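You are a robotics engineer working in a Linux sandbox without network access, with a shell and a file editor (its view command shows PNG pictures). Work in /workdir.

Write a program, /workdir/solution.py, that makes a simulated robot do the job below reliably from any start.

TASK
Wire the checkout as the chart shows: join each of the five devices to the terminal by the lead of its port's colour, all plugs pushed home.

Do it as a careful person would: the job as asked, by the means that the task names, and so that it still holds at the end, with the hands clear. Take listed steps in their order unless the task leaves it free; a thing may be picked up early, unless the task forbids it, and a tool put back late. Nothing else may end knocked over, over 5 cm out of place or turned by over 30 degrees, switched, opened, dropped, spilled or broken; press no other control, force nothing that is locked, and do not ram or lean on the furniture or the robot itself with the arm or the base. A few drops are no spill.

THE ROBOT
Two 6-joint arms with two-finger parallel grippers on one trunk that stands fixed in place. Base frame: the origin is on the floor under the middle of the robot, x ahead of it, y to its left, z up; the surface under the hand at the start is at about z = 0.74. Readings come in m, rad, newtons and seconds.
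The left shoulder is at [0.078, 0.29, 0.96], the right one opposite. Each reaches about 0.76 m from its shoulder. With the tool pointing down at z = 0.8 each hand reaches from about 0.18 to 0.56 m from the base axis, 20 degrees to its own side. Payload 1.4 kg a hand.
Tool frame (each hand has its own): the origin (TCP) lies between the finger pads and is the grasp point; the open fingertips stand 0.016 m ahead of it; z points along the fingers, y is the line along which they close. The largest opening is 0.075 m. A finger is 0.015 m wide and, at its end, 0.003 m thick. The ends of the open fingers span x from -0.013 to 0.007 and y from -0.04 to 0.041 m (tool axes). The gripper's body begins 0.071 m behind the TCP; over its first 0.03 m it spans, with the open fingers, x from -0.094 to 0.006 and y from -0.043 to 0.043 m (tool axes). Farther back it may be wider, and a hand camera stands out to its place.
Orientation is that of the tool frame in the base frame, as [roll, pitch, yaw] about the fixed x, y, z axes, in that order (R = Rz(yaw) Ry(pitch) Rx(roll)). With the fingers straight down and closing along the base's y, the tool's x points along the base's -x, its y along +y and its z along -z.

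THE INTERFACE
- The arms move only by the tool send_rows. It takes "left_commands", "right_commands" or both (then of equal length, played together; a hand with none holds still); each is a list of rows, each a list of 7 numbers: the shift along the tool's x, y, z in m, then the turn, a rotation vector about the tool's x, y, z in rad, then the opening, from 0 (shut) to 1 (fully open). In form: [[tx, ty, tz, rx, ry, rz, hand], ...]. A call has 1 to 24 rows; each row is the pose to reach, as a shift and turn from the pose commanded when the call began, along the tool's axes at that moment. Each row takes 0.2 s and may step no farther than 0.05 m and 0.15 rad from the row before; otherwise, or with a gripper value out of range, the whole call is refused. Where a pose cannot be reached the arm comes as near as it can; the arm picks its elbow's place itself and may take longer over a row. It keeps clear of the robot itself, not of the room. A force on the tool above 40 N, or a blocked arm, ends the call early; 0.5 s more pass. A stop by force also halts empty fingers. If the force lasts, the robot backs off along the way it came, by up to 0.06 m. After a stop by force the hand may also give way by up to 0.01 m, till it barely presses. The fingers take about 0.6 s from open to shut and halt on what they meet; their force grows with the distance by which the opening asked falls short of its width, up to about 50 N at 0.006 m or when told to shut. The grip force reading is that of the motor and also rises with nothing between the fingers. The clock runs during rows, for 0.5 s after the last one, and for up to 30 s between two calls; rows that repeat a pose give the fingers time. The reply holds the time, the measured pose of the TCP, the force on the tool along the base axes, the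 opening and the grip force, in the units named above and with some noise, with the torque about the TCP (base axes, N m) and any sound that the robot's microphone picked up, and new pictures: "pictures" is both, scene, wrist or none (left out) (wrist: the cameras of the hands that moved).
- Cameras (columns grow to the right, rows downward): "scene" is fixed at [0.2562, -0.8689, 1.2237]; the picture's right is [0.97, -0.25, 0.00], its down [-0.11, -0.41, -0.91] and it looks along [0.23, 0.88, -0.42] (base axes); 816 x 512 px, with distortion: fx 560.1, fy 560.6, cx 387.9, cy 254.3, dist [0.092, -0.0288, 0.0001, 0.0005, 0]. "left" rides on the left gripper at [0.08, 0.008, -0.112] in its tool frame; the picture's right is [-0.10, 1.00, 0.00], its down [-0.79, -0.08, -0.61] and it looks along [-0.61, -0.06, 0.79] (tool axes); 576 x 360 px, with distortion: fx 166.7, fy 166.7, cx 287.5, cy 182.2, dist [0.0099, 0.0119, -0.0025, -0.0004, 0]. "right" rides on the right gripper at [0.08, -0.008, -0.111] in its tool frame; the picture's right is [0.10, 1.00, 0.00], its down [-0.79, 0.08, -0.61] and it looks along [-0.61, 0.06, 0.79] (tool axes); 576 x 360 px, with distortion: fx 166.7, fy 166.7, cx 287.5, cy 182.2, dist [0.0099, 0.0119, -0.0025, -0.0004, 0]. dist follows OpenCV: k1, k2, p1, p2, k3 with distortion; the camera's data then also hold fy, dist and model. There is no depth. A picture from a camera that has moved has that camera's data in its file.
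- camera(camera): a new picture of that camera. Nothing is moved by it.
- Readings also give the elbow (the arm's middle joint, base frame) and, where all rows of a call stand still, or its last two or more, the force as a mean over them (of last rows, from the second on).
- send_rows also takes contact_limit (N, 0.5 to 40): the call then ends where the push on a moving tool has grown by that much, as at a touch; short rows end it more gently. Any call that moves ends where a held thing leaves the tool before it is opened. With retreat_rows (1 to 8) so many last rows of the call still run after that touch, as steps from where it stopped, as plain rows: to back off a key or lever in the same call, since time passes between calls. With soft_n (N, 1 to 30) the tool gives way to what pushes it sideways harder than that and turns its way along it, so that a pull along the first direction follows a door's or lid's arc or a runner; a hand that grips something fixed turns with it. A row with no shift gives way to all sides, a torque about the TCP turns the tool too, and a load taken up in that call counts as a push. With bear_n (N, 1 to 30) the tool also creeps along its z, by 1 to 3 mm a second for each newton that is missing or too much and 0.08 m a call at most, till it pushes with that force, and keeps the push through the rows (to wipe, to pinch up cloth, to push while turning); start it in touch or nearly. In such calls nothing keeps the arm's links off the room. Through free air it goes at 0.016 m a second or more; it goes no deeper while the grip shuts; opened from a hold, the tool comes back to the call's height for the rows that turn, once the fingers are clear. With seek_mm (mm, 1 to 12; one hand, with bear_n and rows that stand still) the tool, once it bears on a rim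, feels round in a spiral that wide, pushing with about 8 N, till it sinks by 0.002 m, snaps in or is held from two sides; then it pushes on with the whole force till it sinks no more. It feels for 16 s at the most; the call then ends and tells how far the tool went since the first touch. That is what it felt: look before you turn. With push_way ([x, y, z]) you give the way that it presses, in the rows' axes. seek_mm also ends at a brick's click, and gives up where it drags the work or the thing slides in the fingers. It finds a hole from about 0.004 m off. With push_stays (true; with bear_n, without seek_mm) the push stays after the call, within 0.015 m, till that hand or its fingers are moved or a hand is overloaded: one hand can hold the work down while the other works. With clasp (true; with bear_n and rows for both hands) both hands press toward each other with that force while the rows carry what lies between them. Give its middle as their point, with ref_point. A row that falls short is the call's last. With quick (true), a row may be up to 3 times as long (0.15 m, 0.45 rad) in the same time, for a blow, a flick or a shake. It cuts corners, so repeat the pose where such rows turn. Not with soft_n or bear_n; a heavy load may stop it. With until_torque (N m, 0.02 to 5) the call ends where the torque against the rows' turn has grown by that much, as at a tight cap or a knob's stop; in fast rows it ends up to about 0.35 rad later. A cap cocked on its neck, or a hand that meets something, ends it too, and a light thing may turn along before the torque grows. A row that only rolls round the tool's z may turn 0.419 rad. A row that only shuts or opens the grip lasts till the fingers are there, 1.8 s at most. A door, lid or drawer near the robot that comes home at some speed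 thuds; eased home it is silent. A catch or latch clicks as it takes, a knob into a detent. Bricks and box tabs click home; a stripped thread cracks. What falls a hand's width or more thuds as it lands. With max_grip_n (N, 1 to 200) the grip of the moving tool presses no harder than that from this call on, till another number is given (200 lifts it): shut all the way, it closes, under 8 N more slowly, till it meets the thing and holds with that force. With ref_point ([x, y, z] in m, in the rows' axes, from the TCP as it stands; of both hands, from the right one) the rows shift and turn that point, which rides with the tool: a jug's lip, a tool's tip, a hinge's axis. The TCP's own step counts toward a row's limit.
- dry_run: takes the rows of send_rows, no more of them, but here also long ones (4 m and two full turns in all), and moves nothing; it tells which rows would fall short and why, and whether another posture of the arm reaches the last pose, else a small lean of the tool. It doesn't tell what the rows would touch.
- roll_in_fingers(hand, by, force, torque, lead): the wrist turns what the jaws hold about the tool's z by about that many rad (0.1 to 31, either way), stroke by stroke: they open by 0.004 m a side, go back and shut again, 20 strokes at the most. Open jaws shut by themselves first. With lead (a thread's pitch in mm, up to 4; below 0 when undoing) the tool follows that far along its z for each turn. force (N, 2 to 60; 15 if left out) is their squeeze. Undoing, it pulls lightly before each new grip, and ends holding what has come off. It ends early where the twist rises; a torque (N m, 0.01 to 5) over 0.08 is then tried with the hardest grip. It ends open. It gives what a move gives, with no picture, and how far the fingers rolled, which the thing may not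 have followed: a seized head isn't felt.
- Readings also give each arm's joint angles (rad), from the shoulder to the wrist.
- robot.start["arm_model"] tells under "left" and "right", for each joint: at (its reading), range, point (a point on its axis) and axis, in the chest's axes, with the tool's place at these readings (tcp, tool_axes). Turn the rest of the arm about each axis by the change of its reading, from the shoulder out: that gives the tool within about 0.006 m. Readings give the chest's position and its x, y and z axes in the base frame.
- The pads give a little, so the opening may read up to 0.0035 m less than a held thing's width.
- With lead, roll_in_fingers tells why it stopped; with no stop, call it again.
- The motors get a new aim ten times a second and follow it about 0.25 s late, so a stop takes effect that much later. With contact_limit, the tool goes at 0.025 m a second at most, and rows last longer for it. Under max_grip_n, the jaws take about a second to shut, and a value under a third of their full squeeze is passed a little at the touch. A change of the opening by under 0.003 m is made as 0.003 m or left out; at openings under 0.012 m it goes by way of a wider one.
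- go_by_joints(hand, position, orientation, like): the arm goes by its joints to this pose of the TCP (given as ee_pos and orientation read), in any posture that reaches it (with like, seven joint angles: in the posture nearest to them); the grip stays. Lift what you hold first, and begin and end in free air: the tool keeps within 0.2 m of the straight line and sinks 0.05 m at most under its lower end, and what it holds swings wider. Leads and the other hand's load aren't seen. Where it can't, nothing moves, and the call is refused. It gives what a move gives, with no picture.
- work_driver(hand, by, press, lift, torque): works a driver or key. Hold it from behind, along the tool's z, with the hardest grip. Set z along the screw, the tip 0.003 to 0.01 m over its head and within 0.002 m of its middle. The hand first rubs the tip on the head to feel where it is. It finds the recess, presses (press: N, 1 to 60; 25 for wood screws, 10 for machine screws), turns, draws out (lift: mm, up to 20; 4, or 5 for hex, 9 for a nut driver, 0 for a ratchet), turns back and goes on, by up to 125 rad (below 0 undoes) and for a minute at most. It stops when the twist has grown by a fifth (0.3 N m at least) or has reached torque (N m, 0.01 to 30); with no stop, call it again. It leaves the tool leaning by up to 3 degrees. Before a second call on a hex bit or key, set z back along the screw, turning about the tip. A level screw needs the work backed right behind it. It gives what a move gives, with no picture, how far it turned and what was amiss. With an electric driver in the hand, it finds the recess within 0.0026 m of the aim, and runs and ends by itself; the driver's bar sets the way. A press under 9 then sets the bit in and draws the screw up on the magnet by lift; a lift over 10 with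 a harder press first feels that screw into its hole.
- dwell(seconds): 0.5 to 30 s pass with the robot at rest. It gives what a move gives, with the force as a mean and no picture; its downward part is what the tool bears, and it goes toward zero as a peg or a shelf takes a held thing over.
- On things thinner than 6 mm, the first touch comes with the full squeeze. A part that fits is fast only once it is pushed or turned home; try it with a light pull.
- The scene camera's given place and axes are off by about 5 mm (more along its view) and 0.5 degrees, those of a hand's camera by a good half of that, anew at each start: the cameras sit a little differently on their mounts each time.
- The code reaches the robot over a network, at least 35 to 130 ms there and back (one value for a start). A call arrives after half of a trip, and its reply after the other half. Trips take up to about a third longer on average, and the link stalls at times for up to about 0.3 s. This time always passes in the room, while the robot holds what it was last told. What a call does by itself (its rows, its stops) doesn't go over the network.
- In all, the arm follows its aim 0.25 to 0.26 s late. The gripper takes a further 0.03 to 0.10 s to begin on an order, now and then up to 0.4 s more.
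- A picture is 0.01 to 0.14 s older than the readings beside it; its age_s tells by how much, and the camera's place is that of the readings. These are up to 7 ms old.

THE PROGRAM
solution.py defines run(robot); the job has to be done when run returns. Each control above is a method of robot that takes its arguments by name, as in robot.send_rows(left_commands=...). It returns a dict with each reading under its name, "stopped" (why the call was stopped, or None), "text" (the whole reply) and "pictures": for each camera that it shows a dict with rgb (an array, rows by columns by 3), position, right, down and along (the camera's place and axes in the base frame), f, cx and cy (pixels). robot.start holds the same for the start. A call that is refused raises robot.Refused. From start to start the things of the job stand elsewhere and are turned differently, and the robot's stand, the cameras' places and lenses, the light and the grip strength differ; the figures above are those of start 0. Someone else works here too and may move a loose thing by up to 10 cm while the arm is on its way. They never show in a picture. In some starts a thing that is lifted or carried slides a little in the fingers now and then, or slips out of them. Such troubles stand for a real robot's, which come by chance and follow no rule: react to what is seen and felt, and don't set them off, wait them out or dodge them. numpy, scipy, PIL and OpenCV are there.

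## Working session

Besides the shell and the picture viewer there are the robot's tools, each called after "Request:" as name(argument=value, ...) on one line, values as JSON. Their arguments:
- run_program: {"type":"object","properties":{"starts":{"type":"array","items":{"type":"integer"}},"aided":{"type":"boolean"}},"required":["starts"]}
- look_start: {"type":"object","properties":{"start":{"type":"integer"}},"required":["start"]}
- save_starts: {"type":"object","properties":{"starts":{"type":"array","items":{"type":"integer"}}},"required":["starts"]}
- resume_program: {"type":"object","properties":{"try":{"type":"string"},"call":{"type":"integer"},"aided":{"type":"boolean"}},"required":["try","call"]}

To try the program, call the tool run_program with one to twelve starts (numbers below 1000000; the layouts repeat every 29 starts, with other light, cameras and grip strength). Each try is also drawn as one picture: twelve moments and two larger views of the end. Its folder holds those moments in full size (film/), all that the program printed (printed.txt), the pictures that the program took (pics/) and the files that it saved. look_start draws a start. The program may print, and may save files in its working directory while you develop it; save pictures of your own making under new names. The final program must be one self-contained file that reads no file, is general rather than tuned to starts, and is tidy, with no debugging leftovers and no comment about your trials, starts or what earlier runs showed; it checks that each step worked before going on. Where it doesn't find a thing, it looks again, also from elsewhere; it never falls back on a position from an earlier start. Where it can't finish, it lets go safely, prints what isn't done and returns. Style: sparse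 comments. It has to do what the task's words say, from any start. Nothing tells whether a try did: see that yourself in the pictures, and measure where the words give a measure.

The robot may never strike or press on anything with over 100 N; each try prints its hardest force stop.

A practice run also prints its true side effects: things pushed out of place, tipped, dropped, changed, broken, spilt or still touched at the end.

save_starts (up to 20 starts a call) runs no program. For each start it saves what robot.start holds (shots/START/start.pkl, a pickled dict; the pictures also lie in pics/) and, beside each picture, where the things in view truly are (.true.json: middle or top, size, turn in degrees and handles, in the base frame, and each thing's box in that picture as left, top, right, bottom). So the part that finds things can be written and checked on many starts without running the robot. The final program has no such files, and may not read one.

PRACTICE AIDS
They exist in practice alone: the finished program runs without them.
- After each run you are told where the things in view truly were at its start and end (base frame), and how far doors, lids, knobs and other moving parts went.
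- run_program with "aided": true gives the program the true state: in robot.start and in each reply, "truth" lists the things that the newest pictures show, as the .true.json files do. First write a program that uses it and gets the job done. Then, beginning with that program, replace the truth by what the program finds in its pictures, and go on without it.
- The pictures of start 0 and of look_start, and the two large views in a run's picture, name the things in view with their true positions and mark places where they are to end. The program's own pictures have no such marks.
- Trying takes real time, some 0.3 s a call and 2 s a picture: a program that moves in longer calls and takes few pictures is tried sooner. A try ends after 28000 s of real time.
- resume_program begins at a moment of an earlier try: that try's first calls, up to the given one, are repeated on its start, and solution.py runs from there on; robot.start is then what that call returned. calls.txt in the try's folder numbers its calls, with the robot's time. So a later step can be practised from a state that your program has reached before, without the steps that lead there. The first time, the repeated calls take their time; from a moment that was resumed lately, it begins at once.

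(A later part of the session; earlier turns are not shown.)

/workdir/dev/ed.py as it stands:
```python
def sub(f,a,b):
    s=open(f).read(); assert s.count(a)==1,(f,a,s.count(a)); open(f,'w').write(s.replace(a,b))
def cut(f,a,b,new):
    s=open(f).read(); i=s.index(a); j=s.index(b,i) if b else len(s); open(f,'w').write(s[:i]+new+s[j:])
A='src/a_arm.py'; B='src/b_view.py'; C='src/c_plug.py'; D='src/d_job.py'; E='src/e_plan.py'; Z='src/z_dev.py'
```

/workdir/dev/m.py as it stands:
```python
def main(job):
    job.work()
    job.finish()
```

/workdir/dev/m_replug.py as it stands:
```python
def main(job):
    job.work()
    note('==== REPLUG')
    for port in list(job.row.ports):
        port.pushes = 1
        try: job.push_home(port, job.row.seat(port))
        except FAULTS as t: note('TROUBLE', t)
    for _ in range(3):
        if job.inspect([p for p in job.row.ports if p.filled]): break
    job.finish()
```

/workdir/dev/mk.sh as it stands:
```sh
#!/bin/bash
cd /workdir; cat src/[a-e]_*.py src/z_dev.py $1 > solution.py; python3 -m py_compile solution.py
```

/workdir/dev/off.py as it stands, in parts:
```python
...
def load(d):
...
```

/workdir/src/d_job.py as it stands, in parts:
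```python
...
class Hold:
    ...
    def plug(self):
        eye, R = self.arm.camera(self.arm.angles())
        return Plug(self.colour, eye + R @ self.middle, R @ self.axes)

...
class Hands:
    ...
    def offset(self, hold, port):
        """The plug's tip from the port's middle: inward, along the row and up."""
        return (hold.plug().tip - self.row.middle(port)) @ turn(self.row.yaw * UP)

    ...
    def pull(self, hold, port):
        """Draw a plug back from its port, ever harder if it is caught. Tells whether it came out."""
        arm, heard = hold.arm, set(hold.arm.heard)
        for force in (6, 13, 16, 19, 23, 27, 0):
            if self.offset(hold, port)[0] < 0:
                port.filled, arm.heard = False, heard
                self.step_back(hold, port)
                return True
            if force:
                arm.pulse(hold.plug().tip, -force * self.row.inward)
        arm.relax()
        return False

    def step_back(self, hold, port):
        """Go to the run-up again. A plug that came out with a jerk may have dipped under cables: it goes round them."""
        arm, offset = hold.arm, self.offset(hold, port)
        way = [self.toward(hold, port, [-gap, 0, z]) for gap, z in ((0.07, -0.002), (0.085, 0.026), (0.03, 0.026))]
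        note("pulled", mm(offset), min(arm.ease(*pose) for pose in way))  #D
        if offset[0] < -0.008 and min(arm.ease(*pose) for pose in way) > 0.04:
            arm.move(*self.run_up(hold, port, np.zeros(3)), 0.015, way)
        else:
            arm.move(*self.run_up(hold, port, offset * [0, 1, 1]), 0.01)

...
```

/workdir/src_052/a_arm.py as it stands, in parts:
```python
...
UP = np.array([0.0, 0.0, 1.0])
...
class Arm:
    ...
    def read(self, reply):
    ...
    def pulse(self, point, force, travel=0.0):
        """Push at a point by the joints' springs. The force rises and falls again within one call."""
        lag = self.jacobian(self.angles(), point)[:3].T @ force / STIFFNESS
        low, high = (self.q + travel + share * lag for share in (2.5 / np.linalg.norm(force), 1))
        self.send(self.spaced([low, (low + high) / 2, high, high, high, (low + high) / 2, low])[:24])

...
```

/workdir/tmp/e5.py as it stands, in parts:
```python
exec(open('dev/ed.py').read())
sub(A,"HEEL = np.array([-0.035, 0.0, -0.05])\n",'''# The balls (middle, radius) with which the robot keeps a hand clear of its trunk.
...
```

```bash
cd /workdir; for s in 546 413 830 831; do echo == $s; sed -n '/REPLUG/,$p' runs/053_start$s/notes.txt | grep -E "====|pulled|  end|TROUBLE|STOPPED|pop" | sed -E 's/ t [0-9.]+$//; s/ +/ /g; s/==== //; s/\[ /[/g; s/([0-9]\.[0-9]{2})[0-9]+/\1/g' | cut -c1-80 | awk '/wire/{printf "\n"} {printf "%s | ", $0}' | sed -E "s/\['heard: (pop[, op]*)'\]/\1/g; s/ end (\[[^]]*\]) \[[^]]*\]/ end \1/g" | cut -c1-420; echo; done
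```

```text
== 546
663 REPLUG | 
663 wire red [12.9 14.8] 0 left 0.6 -> 12.9 | 678 end [9.9 -0.3 -0.1] [345. 375. 774.] -44.0 89 | 680 STOPPED short row 5 (row 5: the arm would meet the robot's body; short by 0. | 681 STOPPED short row 5 (row 5: the arm would meet the robot's body; short by 0. | 682 STOPPED short row 4 (row 4: the arm would meet the robot's body; short by 0. | 682 pop | 682 pulled [-59.8 21.3 -24.8] -0.15 | 683 STOPPED short row 1 (
693 wire red [84. 14.8] 0 left 0.23 -> 84.0 | 706 STOPPED stopped in row 10 (left hand): the arm was blocked; the commanded po | 707 end [9.8 1.3 0.5] [294. 426. 775.] -45.0 88 | 709 pop | 709 pulled [-13.1 6.7 -10.3] -0.06 | 728 end [9.9 0.4 1.1] [294. 426. 775.] -45.0 88 | 
731 wire blue [-23. 14.8] 0 left 0.6 -> -23.0 | 745 end [14.2 0.2 -0. ] [371. 351. 774.] -45.0 89 | 748 pop | 748 pulled [-8.8 9.1 -16.7] 0.20 | 767 end [13.6 0.3 -0.9] [371. 351. 773.] -44.0 92 | 
770 wire blue [186.2 14.8] 0 left 0.23 -> 186.2 | 783 STOPPED stopped in row 11 (left hand): the arm was blocked (hand on somethin | 784 end [13.7 0.3 1.2] [223. 499. 775.] -44.0 87 | 786 STOPPED short row 3 (row 3: the arm would meet the robot's body; short by 0. | 787 STOPPED short row 4 (row 4: the arm would meet the robot's body; short by 0. | 788 STOPPED short row 4 (row 4: the arm would meet the robot's body; s
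849 wire green [-204. 14.8] 0 left 0.6 -> -204.0 | 863 end [10.7 0.4 0.3] [498. 222. 774.] -45.0 89 | 865 pop | 865 pulled [-8.3 2. -4.3] 0.58 | 883 end [2.3 -0.9 0.2] [492. 216. 775.] -45.0 88 | 902 end [10.4 -0. 0.7] [498. 222. 774.] -45.0 89 | 
905 wire green [-95. 14.8] 0 left 0.6 -> -95.0 | 919 end [10.1 0.3 -0.4] [421. 299. 774.] -45.0 89 | 921 pop | 921 pulled [-10.7 6.9 -9.6] 0.62 | 940 end [10. -0.1 0.3] [421. 299. 774.] -45.0 90 | 
943 wire yellow [-284.1 14.8] 0 left 0.6 -> -284.1 | 957 end [10.5 0.3 -0. ] [554. 165. 774.] -45.0 89 | 959 pop | 959 pulled [-15.2 6.8 -9.6] 0.34 | 978 end [1.4 -0.5 -0.1] [549. 158. 775.] -45.0 88 | 997 end [10.7 0.7 0.4] [554. 165. 774.] -45.0 89 | 
1000 wire yellow [-58.9 14.8] 0 left 0.6 -> -58.9 | 1014 end [10.5 0.6 -0.5] [395. 325. 774.] -45.0 89 | 1016 pop | 1016 pulled [-8.9 4.2 -7.1] 0.48 | 1037 end [9.6 -0.2 0.6] [395. 324. 774.] -44.0 90 | 
1040 wire white [-364.3 14.8] 0 left 0.6 r -> -364.3 | 1054 end [15.4 0.3 -0.6] [613. 111. 774.] -45.0 89 | 1056 pop | 1056 pulled [-8.4 3. -8.3] 0.26 | 1075 end [16. 0.3 0.5] [613. 111. 774.] -45.0 90 | 
1078 wire white [-130.6 14.8] 0 left 0.6 -> -130.6 | 1092 end [14.7 0.1 -0.2] [448. 275. 775.] -45.0 89 | 1095 pop | 1095 pulled [-10.3 3.4 -10.9] 0.76 | 1115 end [15. -0.1 0.5] [448. 275. 774.] -44.0 90 | 

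== 413
753 REPLUG | 
753 wire red [25.6 14.8] 0 left 0.6 -> 25.6 | 767 end [9.8 0.4 -0.4] [380. 411. 774.] -45.0 89 | 769 pop | 769 pulled [-17.1 5.1 -15.7] 0.30 | 787 end [9.2 -1.8 0.1] [380. 411. 774.] -45.0 91 | 
790 wire red [96.8 14.8] 0 left 0.6 -> 96.8 | 804 end [10. 0.5 0.1] [330. 461. 774.] -45.0 89 | 806 STOPPED short row 4 (row 4: the arm would meet the robot's body; short by 0. | 807 STOPPED short row 4 (row 4: the arm would meet the robot's body; short by 0. | 808 STOPPED short row 4 (row 4: the arm would meet the robot's body; short by 0. | 809 STOPPED short row 4 (row 4: the arm would meet the robot's body; short 
870 wire blue [-10.6 14.8] 0 left 0.6 -> -10.6 | 884 end [14. 0.7 -0. ] [407. 387. 774.] -45.0 89 | 887 pop | 887 pulled [-12.3 8.1 -15.5] 0.41 | 907 end [14.2 0.9 0.2] [407. 387. 774.] -45.0 90 | 
910 wire blue [199.3 14.8] 0 left 0.23 -> 199.3 | 923 STOPPED stopped in row 10 (left hand): the arm was blocked (hand on somethin | 924 end [13.9 -0.4 0.2] [259. 534. 775.] -43.0 88 | 926 pop | 926 pulled [-12.3 -2.2 -11.7] -0.11 | 946 end [14.5 0.9 1. ] [259. 534. 775.] -45.0 88 | 
949 wire green [-191.8 14.8] 0 left 0.6 -> -191.8 | 963 end [10.6 0.1 -0.3] [533. 257. 775.] -45.0 87 | 965 pop | 965 pulled [-9.6 2.6 -9.2] 0.55 | 985 end [10.7 0.2 0.2] [533. 257. 775.] -45.0 88 | 
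988 wire green [-82.5 14.8] 0 left 0.6 -> -82.5 | 1002 end [10.1 0.7 -0.4] [456. 335. 775.] -45.0 89 | 1005 pop | 1005 pulled [-14.7 5.1 -12.7] 0.68 | 1027 end [10.6 0. 0.2] [456. 335. 774.] -45.0 89 | 
1030 wire yellow [-46.5 14.8] 0 left 0.6 -> -46.5 | 1044 end [10. 0.2 -0.2] [430. 360. 774.] -45.0 89 | 1047 pop | 1047 pulled [-14.5 6.3 -13. ] 0.54 | 1067 end [10.1 -0. -0.7] [430. 360. 774.] -45.0 91 | 
1070 wire yellow [-271.6 14.8] 0 left 0.6 -> -271.6 | 1084 end [10.8 0.8 -0.3] [590. 201. 774.] -45.0 89 | 1086 pop | 1086 pulled [-12.4 4.1 -10.6] 0.30 | 1104 end [10.3 0.7 0.2] [589. 201. 775.] -45.0 89 | 
1107 wire white [-351.8 14.8] 0 left 0.6 r -> -351.8 | 1121 end [15.8 0.4 -0.4] [648. 146. 774.] -45.0 89 | 1124 pop | 1124 pulled [-11.2 0.7 -10. ] 0.22 | 1143 end [16.4 0.6 0.4] [648. 146. 774.] -45.0 89 | 
1146 wire white [-118.4 14.8] 0 left 0.6 -> -118.4 | 1160 end [15.4 0.4 -0.2] [483. 311. 774.] -45.0 89 | 1163 pop | 1163 pulled [-7.5 4.7 -10.5] 0.72 | 1184 end [15.3 -0.3 0.2] [483. 311. 774.] -45.0 90 | 
1199 wire yellow [-271.4 19.6] 0 left 0.6 -> -271.4 | 1214 end [5.9 0.6 -0.5] [590. 201. 774.] -45.0 89 | 1216 pop | 1216 pulled [-16. 3.9 -7.6] 0.30 | 1233 end [5.8 0.7 0.4] [589. 201. 774.] -45.0 89 | 

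== 830
698 REPLUG | 
698 wire red [70.2 14.8] 0 left 0.6 -> 70.2 | 714 end [11. 1.4 -0. ] [509. 72. 774.] -90.0 90 | 717 pop | 717 pulled [-16.3 2.4 -12.6] 0.63 | 736 end [9.6 0.5 -0.6] [509. 72. 773.] -90.0 93 | 
739 wire red [141.2 14.8] 0 left 0.6 -> 141.2 | 753 end [10.8 0.5 0.5] [509. 143. 774.] -90.0 89 | 755 pop | 755 pulled [-17.8 5.8 -17.5] 0.71 | 773 end [10.3 0.6 0.2] [509. 143. 774.] -90.0 90 | 
776 wire blue [34.1 14.8] 0 left 0.6 -> 34.1 | 794 end [14.7 0.5 0.4] [511. 36. 774.] -90.0 89 | 796 pop | 796 pulled [-9. 4.1 -14. ] 0.58 | 815 end [13.9 -0.1 0.3] [511. 36. 774.] -90.0 90 | 
818 wire blue [243.1 14.8] 0 left 0.6 -> 243.1 | 832 end [14.4 0.6 0.2] [511. 245. 774.] -90.0 89 | 834 pop | 834 pulled [-12.9 1.7 -15.4] 0.53 | 852 STOPPED stopped in row 11 (left hand): the arm was blocked; the commanded po | 853 end [7.6 0.4 -2. ] [505. 245. 772.] -90.0 94 | 855 pulled [-13.9 3.8 -14.3] 0.58 | 872 STOPPED stopped in row 10 (left hand): the arm was blocked; the commanded po | 873 end [7.7 0.2 -2.1
907 wire green [-146.9 14.8] 0 right 0.6 -> -146.9 | 923 end [10. -0.9 -0.2] [509. -145. 774.] -90.0 89 | 926 pop | 926 pulled [-18.9 -1.9 -14.1] 0.71 | 949 end [9.2 0.7 -1.5] [508. -145. 772.] -90.0 95 | 
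952 wire green [-37.9 14.8] 0 right 0.6 -> -37.9 | 966 end [10.4 -0.5 0. ] [509. -36. 774.] -90.0 89 | 969 pop | 969 pulled [-15.6 -0.8 -10.5] 0.55 | 987 end [9.8 -0.7 -1.3] [509. -36. 773.] -90.0 93 | 
990 wire yellow [-1.8 14.8] 0 left 0.6 -> -1.8 | 1006 end [10.8 0.9 -0.2] [509. 0. 774.] -90.0 89 | 1008 pop | 1008 pulled [-15.7 -2.1 -12.2] 0.49 | 1028 end [10.3 -0.4 0.8] [509. 0. 774.] -90.0 90 | 
1031 wire yellow [-226.8 14.8] 0 right 0.6 -> -226.8 | 1049 end [10. -0.4 -0.2] [509. -225. 774.] -90.0 89 | 1052 pop | 1052 pulled [-20. 0.3 -15.3] 0.59 | 1070 STOPPED stopped in row 10 (right hand): the arm was blocked; the commanded  | 1071 end [9.7 0.3 -1.2] [508. -225. 772.] -90.0 94 | 
1074 wire white [-73.8 14.8] 0 right 0.6 -> -73.8 | 1092 end [15.8 -1.3 -0.3] [511. -72. 774.] -90.0 89 | 1095 pop | 1095 pulled [-11.3 -2.8 -13.2] 0.62 | 1116 STOPPED stopped in row 10 (right hand): the arm was blocked; the commanded  | 1117 end [15.6 -1. -0.2] [511. -72. 774.] -90.0 91 | 
1120 wire white [-306.8 14.8] 0 right 0.6 -> -306.8 | 1134 end [14.9 -1.2 -0.5] [511. -305. 774.] -91.0 90 | 1136 pop | 1136 pulled [-16. -0.4 -17.4] 0.53 | 1153 STOPPED stopped in row 10 (right hand): the arm was blocked; the commanded  | 1154 end [1.4 -0.2 -2.4] [498. -305. 772.] -90.0 96 | 1169 end [0.7 0.2 -0.4] [497. -305. 775.] -90.0 96 | 1188 STOPPED stopped in row 11 (right hand): the arm was blocked; the com

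== 831
598 REPLUG | 
598 wire red [72.4 14.8] 0 left 0.6 -> 72.4 | 612 end [10.8 -0. 0.2] [509. 72. 774.] -90.0 89 | 615 pop | 615 pulled [-17.6 4.5 -14.4] 0.60 | 635 end [-0.3 2.2 -5.7] [500. 73. 769.] -90.0 91 | 652 end [10. 0.4 -0.5] [509. 72. 773.] -90.0 92 | 
655 wire red [143.7 14.8] 0 left 0.6 -> 143.7 | 669 end [10.5 0.1 0.6] [509. 143. 774.] -91.0 89 | 671 pop | 671 pulled [-15. 2.9 -14.3] 0.70 | 692 end [10.1 -0.4 0.1] [509. 143. 774.] -90.0 91 | 
695 wire blue [246. 14.8] 0 left 0.6 -> 246.0 | 709 end [14.6 -0.5 -0.1] [511. 245. 774.] -91.0 89 | 712 pop | 712 pulled [-17.3 0.5 -16.7] 0.58 | 729 STOPPED stopped in row 10 (left hand): the arm was blocked; the commanded po | 730 end [0.5 0. -0.5] [499. 245. 776.] -91.0 106 | 745 end [0.2 1.1 -0.2] [498. 246. 776.] -91.0 106 | 761 STOPPED stopped in row 10 (left hand): the arm was blocked; the commanded po | 762 
794 wire blue [36.4 14.8] 0 left 0.6 -> 36.4 | 811 end [14.7 -0.2 0.2] [511. 36. 774.] -90.0 89 | 813 pop | 813 pulled [-10.9 -0.3 -14.3] 0.54 | 832 end [14.5 0.1 0.5] [511. 36. 774.] -90.0 90 | 
835 wire green [-145.4 14.8] 0 right 0.6 -> -145.4 | 851 end [10.8 -0.9 0.2] [509. -145. 774.] -90.0 89 | 854 pop | 854 pulled [-15. -4.9 -13.1] 0.72 | 872 end [10.2 0.1 -0.3] [509. -145. 774.] -90.0 90 | 
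875 wire green [-36.1 14.8] 0 right 0.6 -> -36.1 | 889 end [10.9 -0.4 0.5] [509. -36. 774.] -90.0 89 | 892 pop | 892 pulled [-11.3 -3.2 -11.1] 0.56 | 911 end [10.1 -0.7 -0.7] [509. -36. 774.] -90.0 91 | 
914 wire yellow [-225.7 14.8] 0 right 0.6 -> -225.7 | 928 end [10.6 -0.5 0.2] [509. -225. 774.] -90.0 89 | 931 pop | 931 pulled [-14.3 -1.8 -11.6] 0.57 | 949 end [9.7 0.2 -0.8] [509. -225. 773.] -90.0 92 | 
952 wire yellow [-0.2 14.8] 0 right 0.6 -> -0.2 | 967 end [11.7 -1.5 0.1] [509. 0. 774.] -90.0 89 | 970 pop | 970 pulled [-12.6 -4.9 -14.3] 0.49 | 989 end [10.8 -0.8 -0.5] [509. 0. 774.] -90.0 91 | 
992 wire white [-72.6 14.8] 0 right 0.6 -> -72.6 | 1006 end [15.8 -1.1 -0.1] [511. -72. 774.] -90.0 89 | 1009 pop | 1009 pulled [-9.5 -5.3 -12.1] 0.64 | 1027 end [15.7 -0.5 0.5] [511. -72. 774.] -90.0 90 | 
1030 wire white [-305.9 14.8] 0 right 0.6 -> -305.9 | 1045 end [15.4 -0. -0. ] [511. -305. 774.] -90.0 89 | 1048 STOPPED stopped in row 7 (right hand): the force on the tool passed its lim | 1048 pop | 1048 pulled [-47.3 0.6 -28.3] 0.51 | 1069 end [14.7 -0.2 -1.3] [511. -305. 773.] -90.0 91 | 
```

```bash
cd /workdir; cat > tmp/p.py <<'E'
exec(open('dev/ed.py').read())
sub(D,'''                arm.pulse(hold.plug().tip, -force * self.row.inward)
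''','''                # The soft wrist dives as the plug comes free, unless the pull slants upward.
                arm.pulse(hold.plug().tip, force * (0.3 * UP - self.row.inward))
''')
E
python3 tmp/p.py; dev/mk.sh dev/m_replug.py; cat > dev/rp.sh <<'E'
for d in runs/$1_*; do echo == $d; sed -n '/REPLUG/,$p' $d/notes.txt | grep -E "====|pulled|  end|TROUBLE|STOPPED|pop" | sed -E 's/ t [0-9.]+$//; s/ +/ /g; s/==== //; s/\[ /[/g; s/ (left|right) 0.*//; s/(pulled.*\]).*/\1/; s/STOPPED.*(force|blocked|body).*/STOP \1/; s/ end \[ *([-0-9.]*).* ([0-9]+)$/ end \1 t\2/' | cut -c1-60 | awk '/wire/{printf "\n"} {printf "%s | ", $0}' | sed -E "s/\['heard: (pop[, op]*)'\]/\1/g" | cut -c1-260; echo; done
E
```

```text
(no output)
```

Request:
run_program(starts=[830,831], aided=true)

```text
start 830: the program ran to its end; ended at 1360 s after 1086 calls; force stops 0; side effects: none; picture: runs/054_start830/film.png
truly, at the start (base frame, m): blue lead middle [0.42, 0.117, 0.743]; blue plug middle [0.426, 0.182, 0.748], turned -61.0 degrees; blue plug middle [0.479, 0.088, 0.748], turned -61.0 degrees; red lead middle [0.427, -0.009, 0.743]; red plug middle [0.478, 0.031, 0.748], turned -109.0 degrees; red plug middle [0.442, -0.071, 0.748], turned -109.0 degrees; green lead middle [0.446, 0.247, 0.743]; green plug middle [0.42, 0.298, 0.748], turned -34.0 degrees; green plug middle [0.501, 0.196, 0.748], turned -59.0 degrees; yellow lead middle [0.464, -0.347, 0.743]; yellow plug middle [0.472, -0.284, 0.748], turned -65.0 degrees; yellow plug middle [0.517, -0.382, 0.748], turned -65.0 degrees; white lead middle [0.384, -0.17, 0.743]; white plug middle [0.436, -0.132, 0.748], turned -109.0 degrees; white plug middle [0.401, -0.234, 0.748], turned -109.0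 degrees
truly, at the end (base frame, m): blue lead middle [0.463, 0.14, 0.763]; blue plug middle [0.511, 0.245, 0.774], turned -90.0 degrees; blue plug middle [0.511, 0.036, 0.774], turned -90.0 degrees; red lead middle [0.473, 0.11, 0.764]; red plug middle [0.509, 0.143, 0.774], turned -90.0 degrees; red plug middle [0.509, 0.071, 0.774], turned -89.0 degrees; green lead middle [0.474, -0.078, 0.76]; green plug middle [0.509, -0.036, 0.774], turned -90.0 degrees; green plug middle [0.509, -0.145, 0.774], turned -89.0 degrees; yellow lead middle [0.464, -0.115, 0.765]; yellow plug middle [0.509, 0.0, 0.774], turned -90.0 degrees; yellow plug middle [0.509, -0.225, 0.774], turned -90.0 degrees; white lead middle [0.466, -0.196, 0.765]; white plug middle [0.511, -0.072, 0.774], turned -90.0 degrees; white plug middle [0.511, -0.305, 0.773], turned -90.0 degrees; orange t-shirt middle [0.461, -0.558, 0.766], its own corners (two of the hem, then the upper outer ends) [[0.468, -0.54, 0.741], [0.41, -0.574, 0.741], [0.374, -0.596, 0.745], [0.534, -0.492, 0.741]], the middle of its top edge [0.346, -0.558, 0.741], 24% lying open
All ten plugs are home.
cpu 42.21657225 FILLED 10 {'red': 0, 'blue': 1, 'green': 0, 'yellow': 0, 'white': 0}

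start 831: the program ran to its end; ended at 1217 s after 964 calls; force stops 0; side effects: none; picture: runs/054_start831/film.png
truly, at the start (base frame, m): blue lead middle [0.328, 0.034, 0.743]; blue plug middle [0.371, 0.083, 0.748], turned -97.0 degrees; blue plug middle [0.358, -0.024, 0.748], turned -97.0 degrees; red lead middle [0.435, 0.039, 0.743]; red plug middle [0.467, 0.095, 0.748], turned -86.0 degrees; red plug middle [0.474, -0.012, 0.748], turned -86.0 degrees; green lead middle [0.32, 0.213, 0.743]; green plug middle [0.363, 0.26, 0.748], turned -99.0 degrees; green plug middle [0.346, 0.154, 0.748], turned -99.0 degrees; yellow lead middle [0.333, -0.316, 0.743]; yellow plug middle [0.359, -0.257, 0.748], turned -81.0 degrees; yellow plug middle [0.376, -0.364, 0.748], turned -81.0 degrees; white lead middle [0.442, -0.233, 0.743]; white plug middle [0.465, -0.173, 0.748], turned -77.0 degrees; white plug middle [0.49, -0.278, 0.748], turned -77.0 degrees
truly, at the end (base frame, m): blue lead middle [0.461, 0.141, 0.763]; blue plug middle [0.511, 0.244, 0.773], turned -90.0 degrees; blue plug middle [0.511, 0.036, 0.774], turned -90.0 degrees; red lead middle [0.473, 0.111, 0.764]; red plug middle [0.509, 0.143, 0.774], turned -90.0 degrees; red plug middle [0.509, 0.072, 0.774], turned -90.0 degrees; green lead middle [0.471, -0.092, 0.76]; green plug middle [0.509, -0.036, 0.774], turned -90.0 degrees; green plug middle [0.509, -0.145, 0.774], turned -90.0 degrees; yellow lead middle [0.463, -0.116, 0.765]; yellow plug middle [0.509, -0.001, 0.774], turned -89.0 degrees; yellow plug middle [0.509, -0.225, 0.774], turned -90.0 degrees; white lead middle [0.462, -0.192, 0.766]; white plug middle [0.511, -0.072, 0.774], turned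 -90.0 degrees; white plug middle [0.511, -0.305, 0.773], turned -90.0 degrees; orange t-shirt middle [0.461, -0.558, 0.766], its own corners (two of the hem, then the upper outer ends) [[0.468, -0.54, 0.741], [0.41, -0.574, 0.741], [0.374, -0.596, 0.745], [0.534, -0.492, 0.741]], the middle of its top edge [0.346, -0.558, 0.741], 24% lying open
All ten plugs are home.
cpu 35.830490309 FILLED 10 {'red': 1, 'blue': 0, 'green': 0, 'yellow': 0, 'white': 0}
```

```bash
cd /workdir; bash dev/rp.sh 054
```

```text
== runs/054_start830
655 REPLUG | 
655 wire red [70.3 14.8] 0 | 669 end 10.8 t90 | 671 pop | 671 pulled [-9.7 -1.1 -7.4] | 692 end 10. t90 | 
695 wire red [141.3 14.8] 0 | 710 end 10.4 t89 | 712 pop | 712 pulled [-12.1 4.4 -10.8] | 729 end 10.2 t90 | 
732 wire blue [34.2 14.8] 0 | 748 end 14.7 t90 | 750 pop | 750 pulled [-4.7 1.9 -7.5] | 770 end 14.4 t91 | 
773 wire blue [243.2 14.8] 0 | 787 end 14.3 t89 | 789 pop | 789 pulled [-7.5 0.5 -7.6] | 807 end 14.3 t90 | 
810 wire green [-146.8 14.8] 0 | 826 end 10.7 t89 | 829 pop | 829 pulled [-17.1 -1.8 -13.1] | 848 end 9.9 t91 | 
851 wire green [-37.9 14.8] 0 | 865 end 10.5 t90 | 868 pop | 868 pulled [-14.2 0.4 -7.8] | 889 end 10. t90 | 
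892 wire yellow [-1.9 14.8] 0 | 908 end 10.8 t89 | 910 pop | 910 pulled [-7.8 -1.6 -5.6] | 929 end 10.7 t90 | 
932 wire yellow [-226.9 14.8] 0 | 948 end 10.3 t89 | 950 pop | 950 pulled [-11.4 0. -11.8] | 968 end 10.2 t90 | 
971 wire white [-73.7 14.8] 0 | 985 end 15.7 t89 | 988 pop | 988 pulled [-16.6 -6. -14.2] | 1006 end 15.8 t91 | 
1009 wire white [-306.9 14.8] 0 | 1023 end 15.4 t89 | 1026 pop | 1026 pulled [-9.8 0.5 -12.6] | 1045 STOP blocked | 1046 end 8. t93 | 1048 pulled [-5.3 1.2 -6.2] | 1067 end 13.9 t92 | 

== runs/054_start831
556 REPLUG | 
556 wire red [71.9 14.8] 0 | 570 end 10.4 t89 | 572 pop | 572 pulled [-11.1 -0.8 -7.8] | 590 end 10. t90 | 
593 wire red [143.2 14.8] 0 | 607 end 10. t89 | 610 pop | 610 pulled [-16.5 -0.1 -11.1] | 627 end 9.9 t91 | 
630 wire blue [245.5 14.8] 0 | 644 end 15. t89 | 647 pop | 647 pulled [-10.1 -2.4 -11.6] | 668 STOP blocked | 669 end 14.6 t92 | 
672 wire blue [35.8 14.8] 0 | 686 end 14.3 t89 | 689 pop | 689 pulled [-9.8 -1.4 -7.5] | 708 end 14.4 t90 | 
711 wire green [-146. 14.8] 0 | 727 end 10.5 t89 | 729 pop | 729 pulled [-10. -3.8 -10.3] | 747 end 10.6 t90 | 
750 wire green [-36.6 14.8] 0 | 764 end 11.1 t89 | 766 pop | 766 pulled [-9. -6.7 -8.4] | 786 end 11. t90 | 
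789 wire yellow [-226.4 14.8] 0 | 803 end 10.5 t89 | 806 pop | 806 pulled [-17.7 -2. -10.7] | 825 end 10.7 t90 | 
828 wire yellow [-0.5 14.8] 0 | 842 end 11.2 t89 | 845 pop | 845 pulled [-12.6 -5.1 -10. ] | 862 end 10.8 t90 | 
865 wire white [-73. 14.8] 0 | 882 end 15.7 t89 | 885 pop | 885 pulled [-8.5 -6.5 -10.7] | 905 end 15.6 t91 | 
908 wire white [-306.6 14.8] 0 | 923 end 15.6 t89 | 926 pop | 926 pulled [-9.9 -1.3 -10.9] | 945 end 14.6 t92 | 
```

```bash
cd /workdir; cat > tmp/p.py <<'E'
exec(open('dev/ed.py').read())
sub(D,'if offset[0] < -0.008 and min(','if np.hypot(offset[0], offset[2]) > 0.007 and min(')
E
python3 tmp/p.py; dev/mk.sh dev/m.py; rm -rf src_055; cp -r src src_055; cat > dev/fit.py <<'E'
# final truth of each aided run: worst stand-out and cock of the ten plugs
import sys,glob,pickle,numpy as np
for d in sorted(sum([glob.glob('runs/%s_*'%k) for k in sys.argv[1:]],[]),key=lambda d:int(d.split('start')[1])):
    D=pickle.load(open(d+'/log.pkl','rb')); yaw=np.round(D['row'][0]/(np.pi/4))*np.pi/4; inw=np.array([np.cos(yaw),np.sin(yaw),0]); al=np.array([-inw[1],inw[0],0])
    last={}
    for r in D['log'][-45:]:
        for t in r.get('truth',[]):
            if t['name'].endswith('plug'): last[t['name'],int(np.argmin(np.abs(D['row'][2]-np.dot(t['centre'],al))))]=t
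    x=np.array([np.dot(t['centre'],inw)*1000-{'blue':2,'white':2.5}.get(k[0][:-5],0) for k,t in last.items()])
    print(d[5:],len(last),'out %.1f'%(np.median(x)-x.min()),'tilt',max(abs(t['tilt']-90) for t in last.values()),end=' | ')
E
```

```text
(no output)
```

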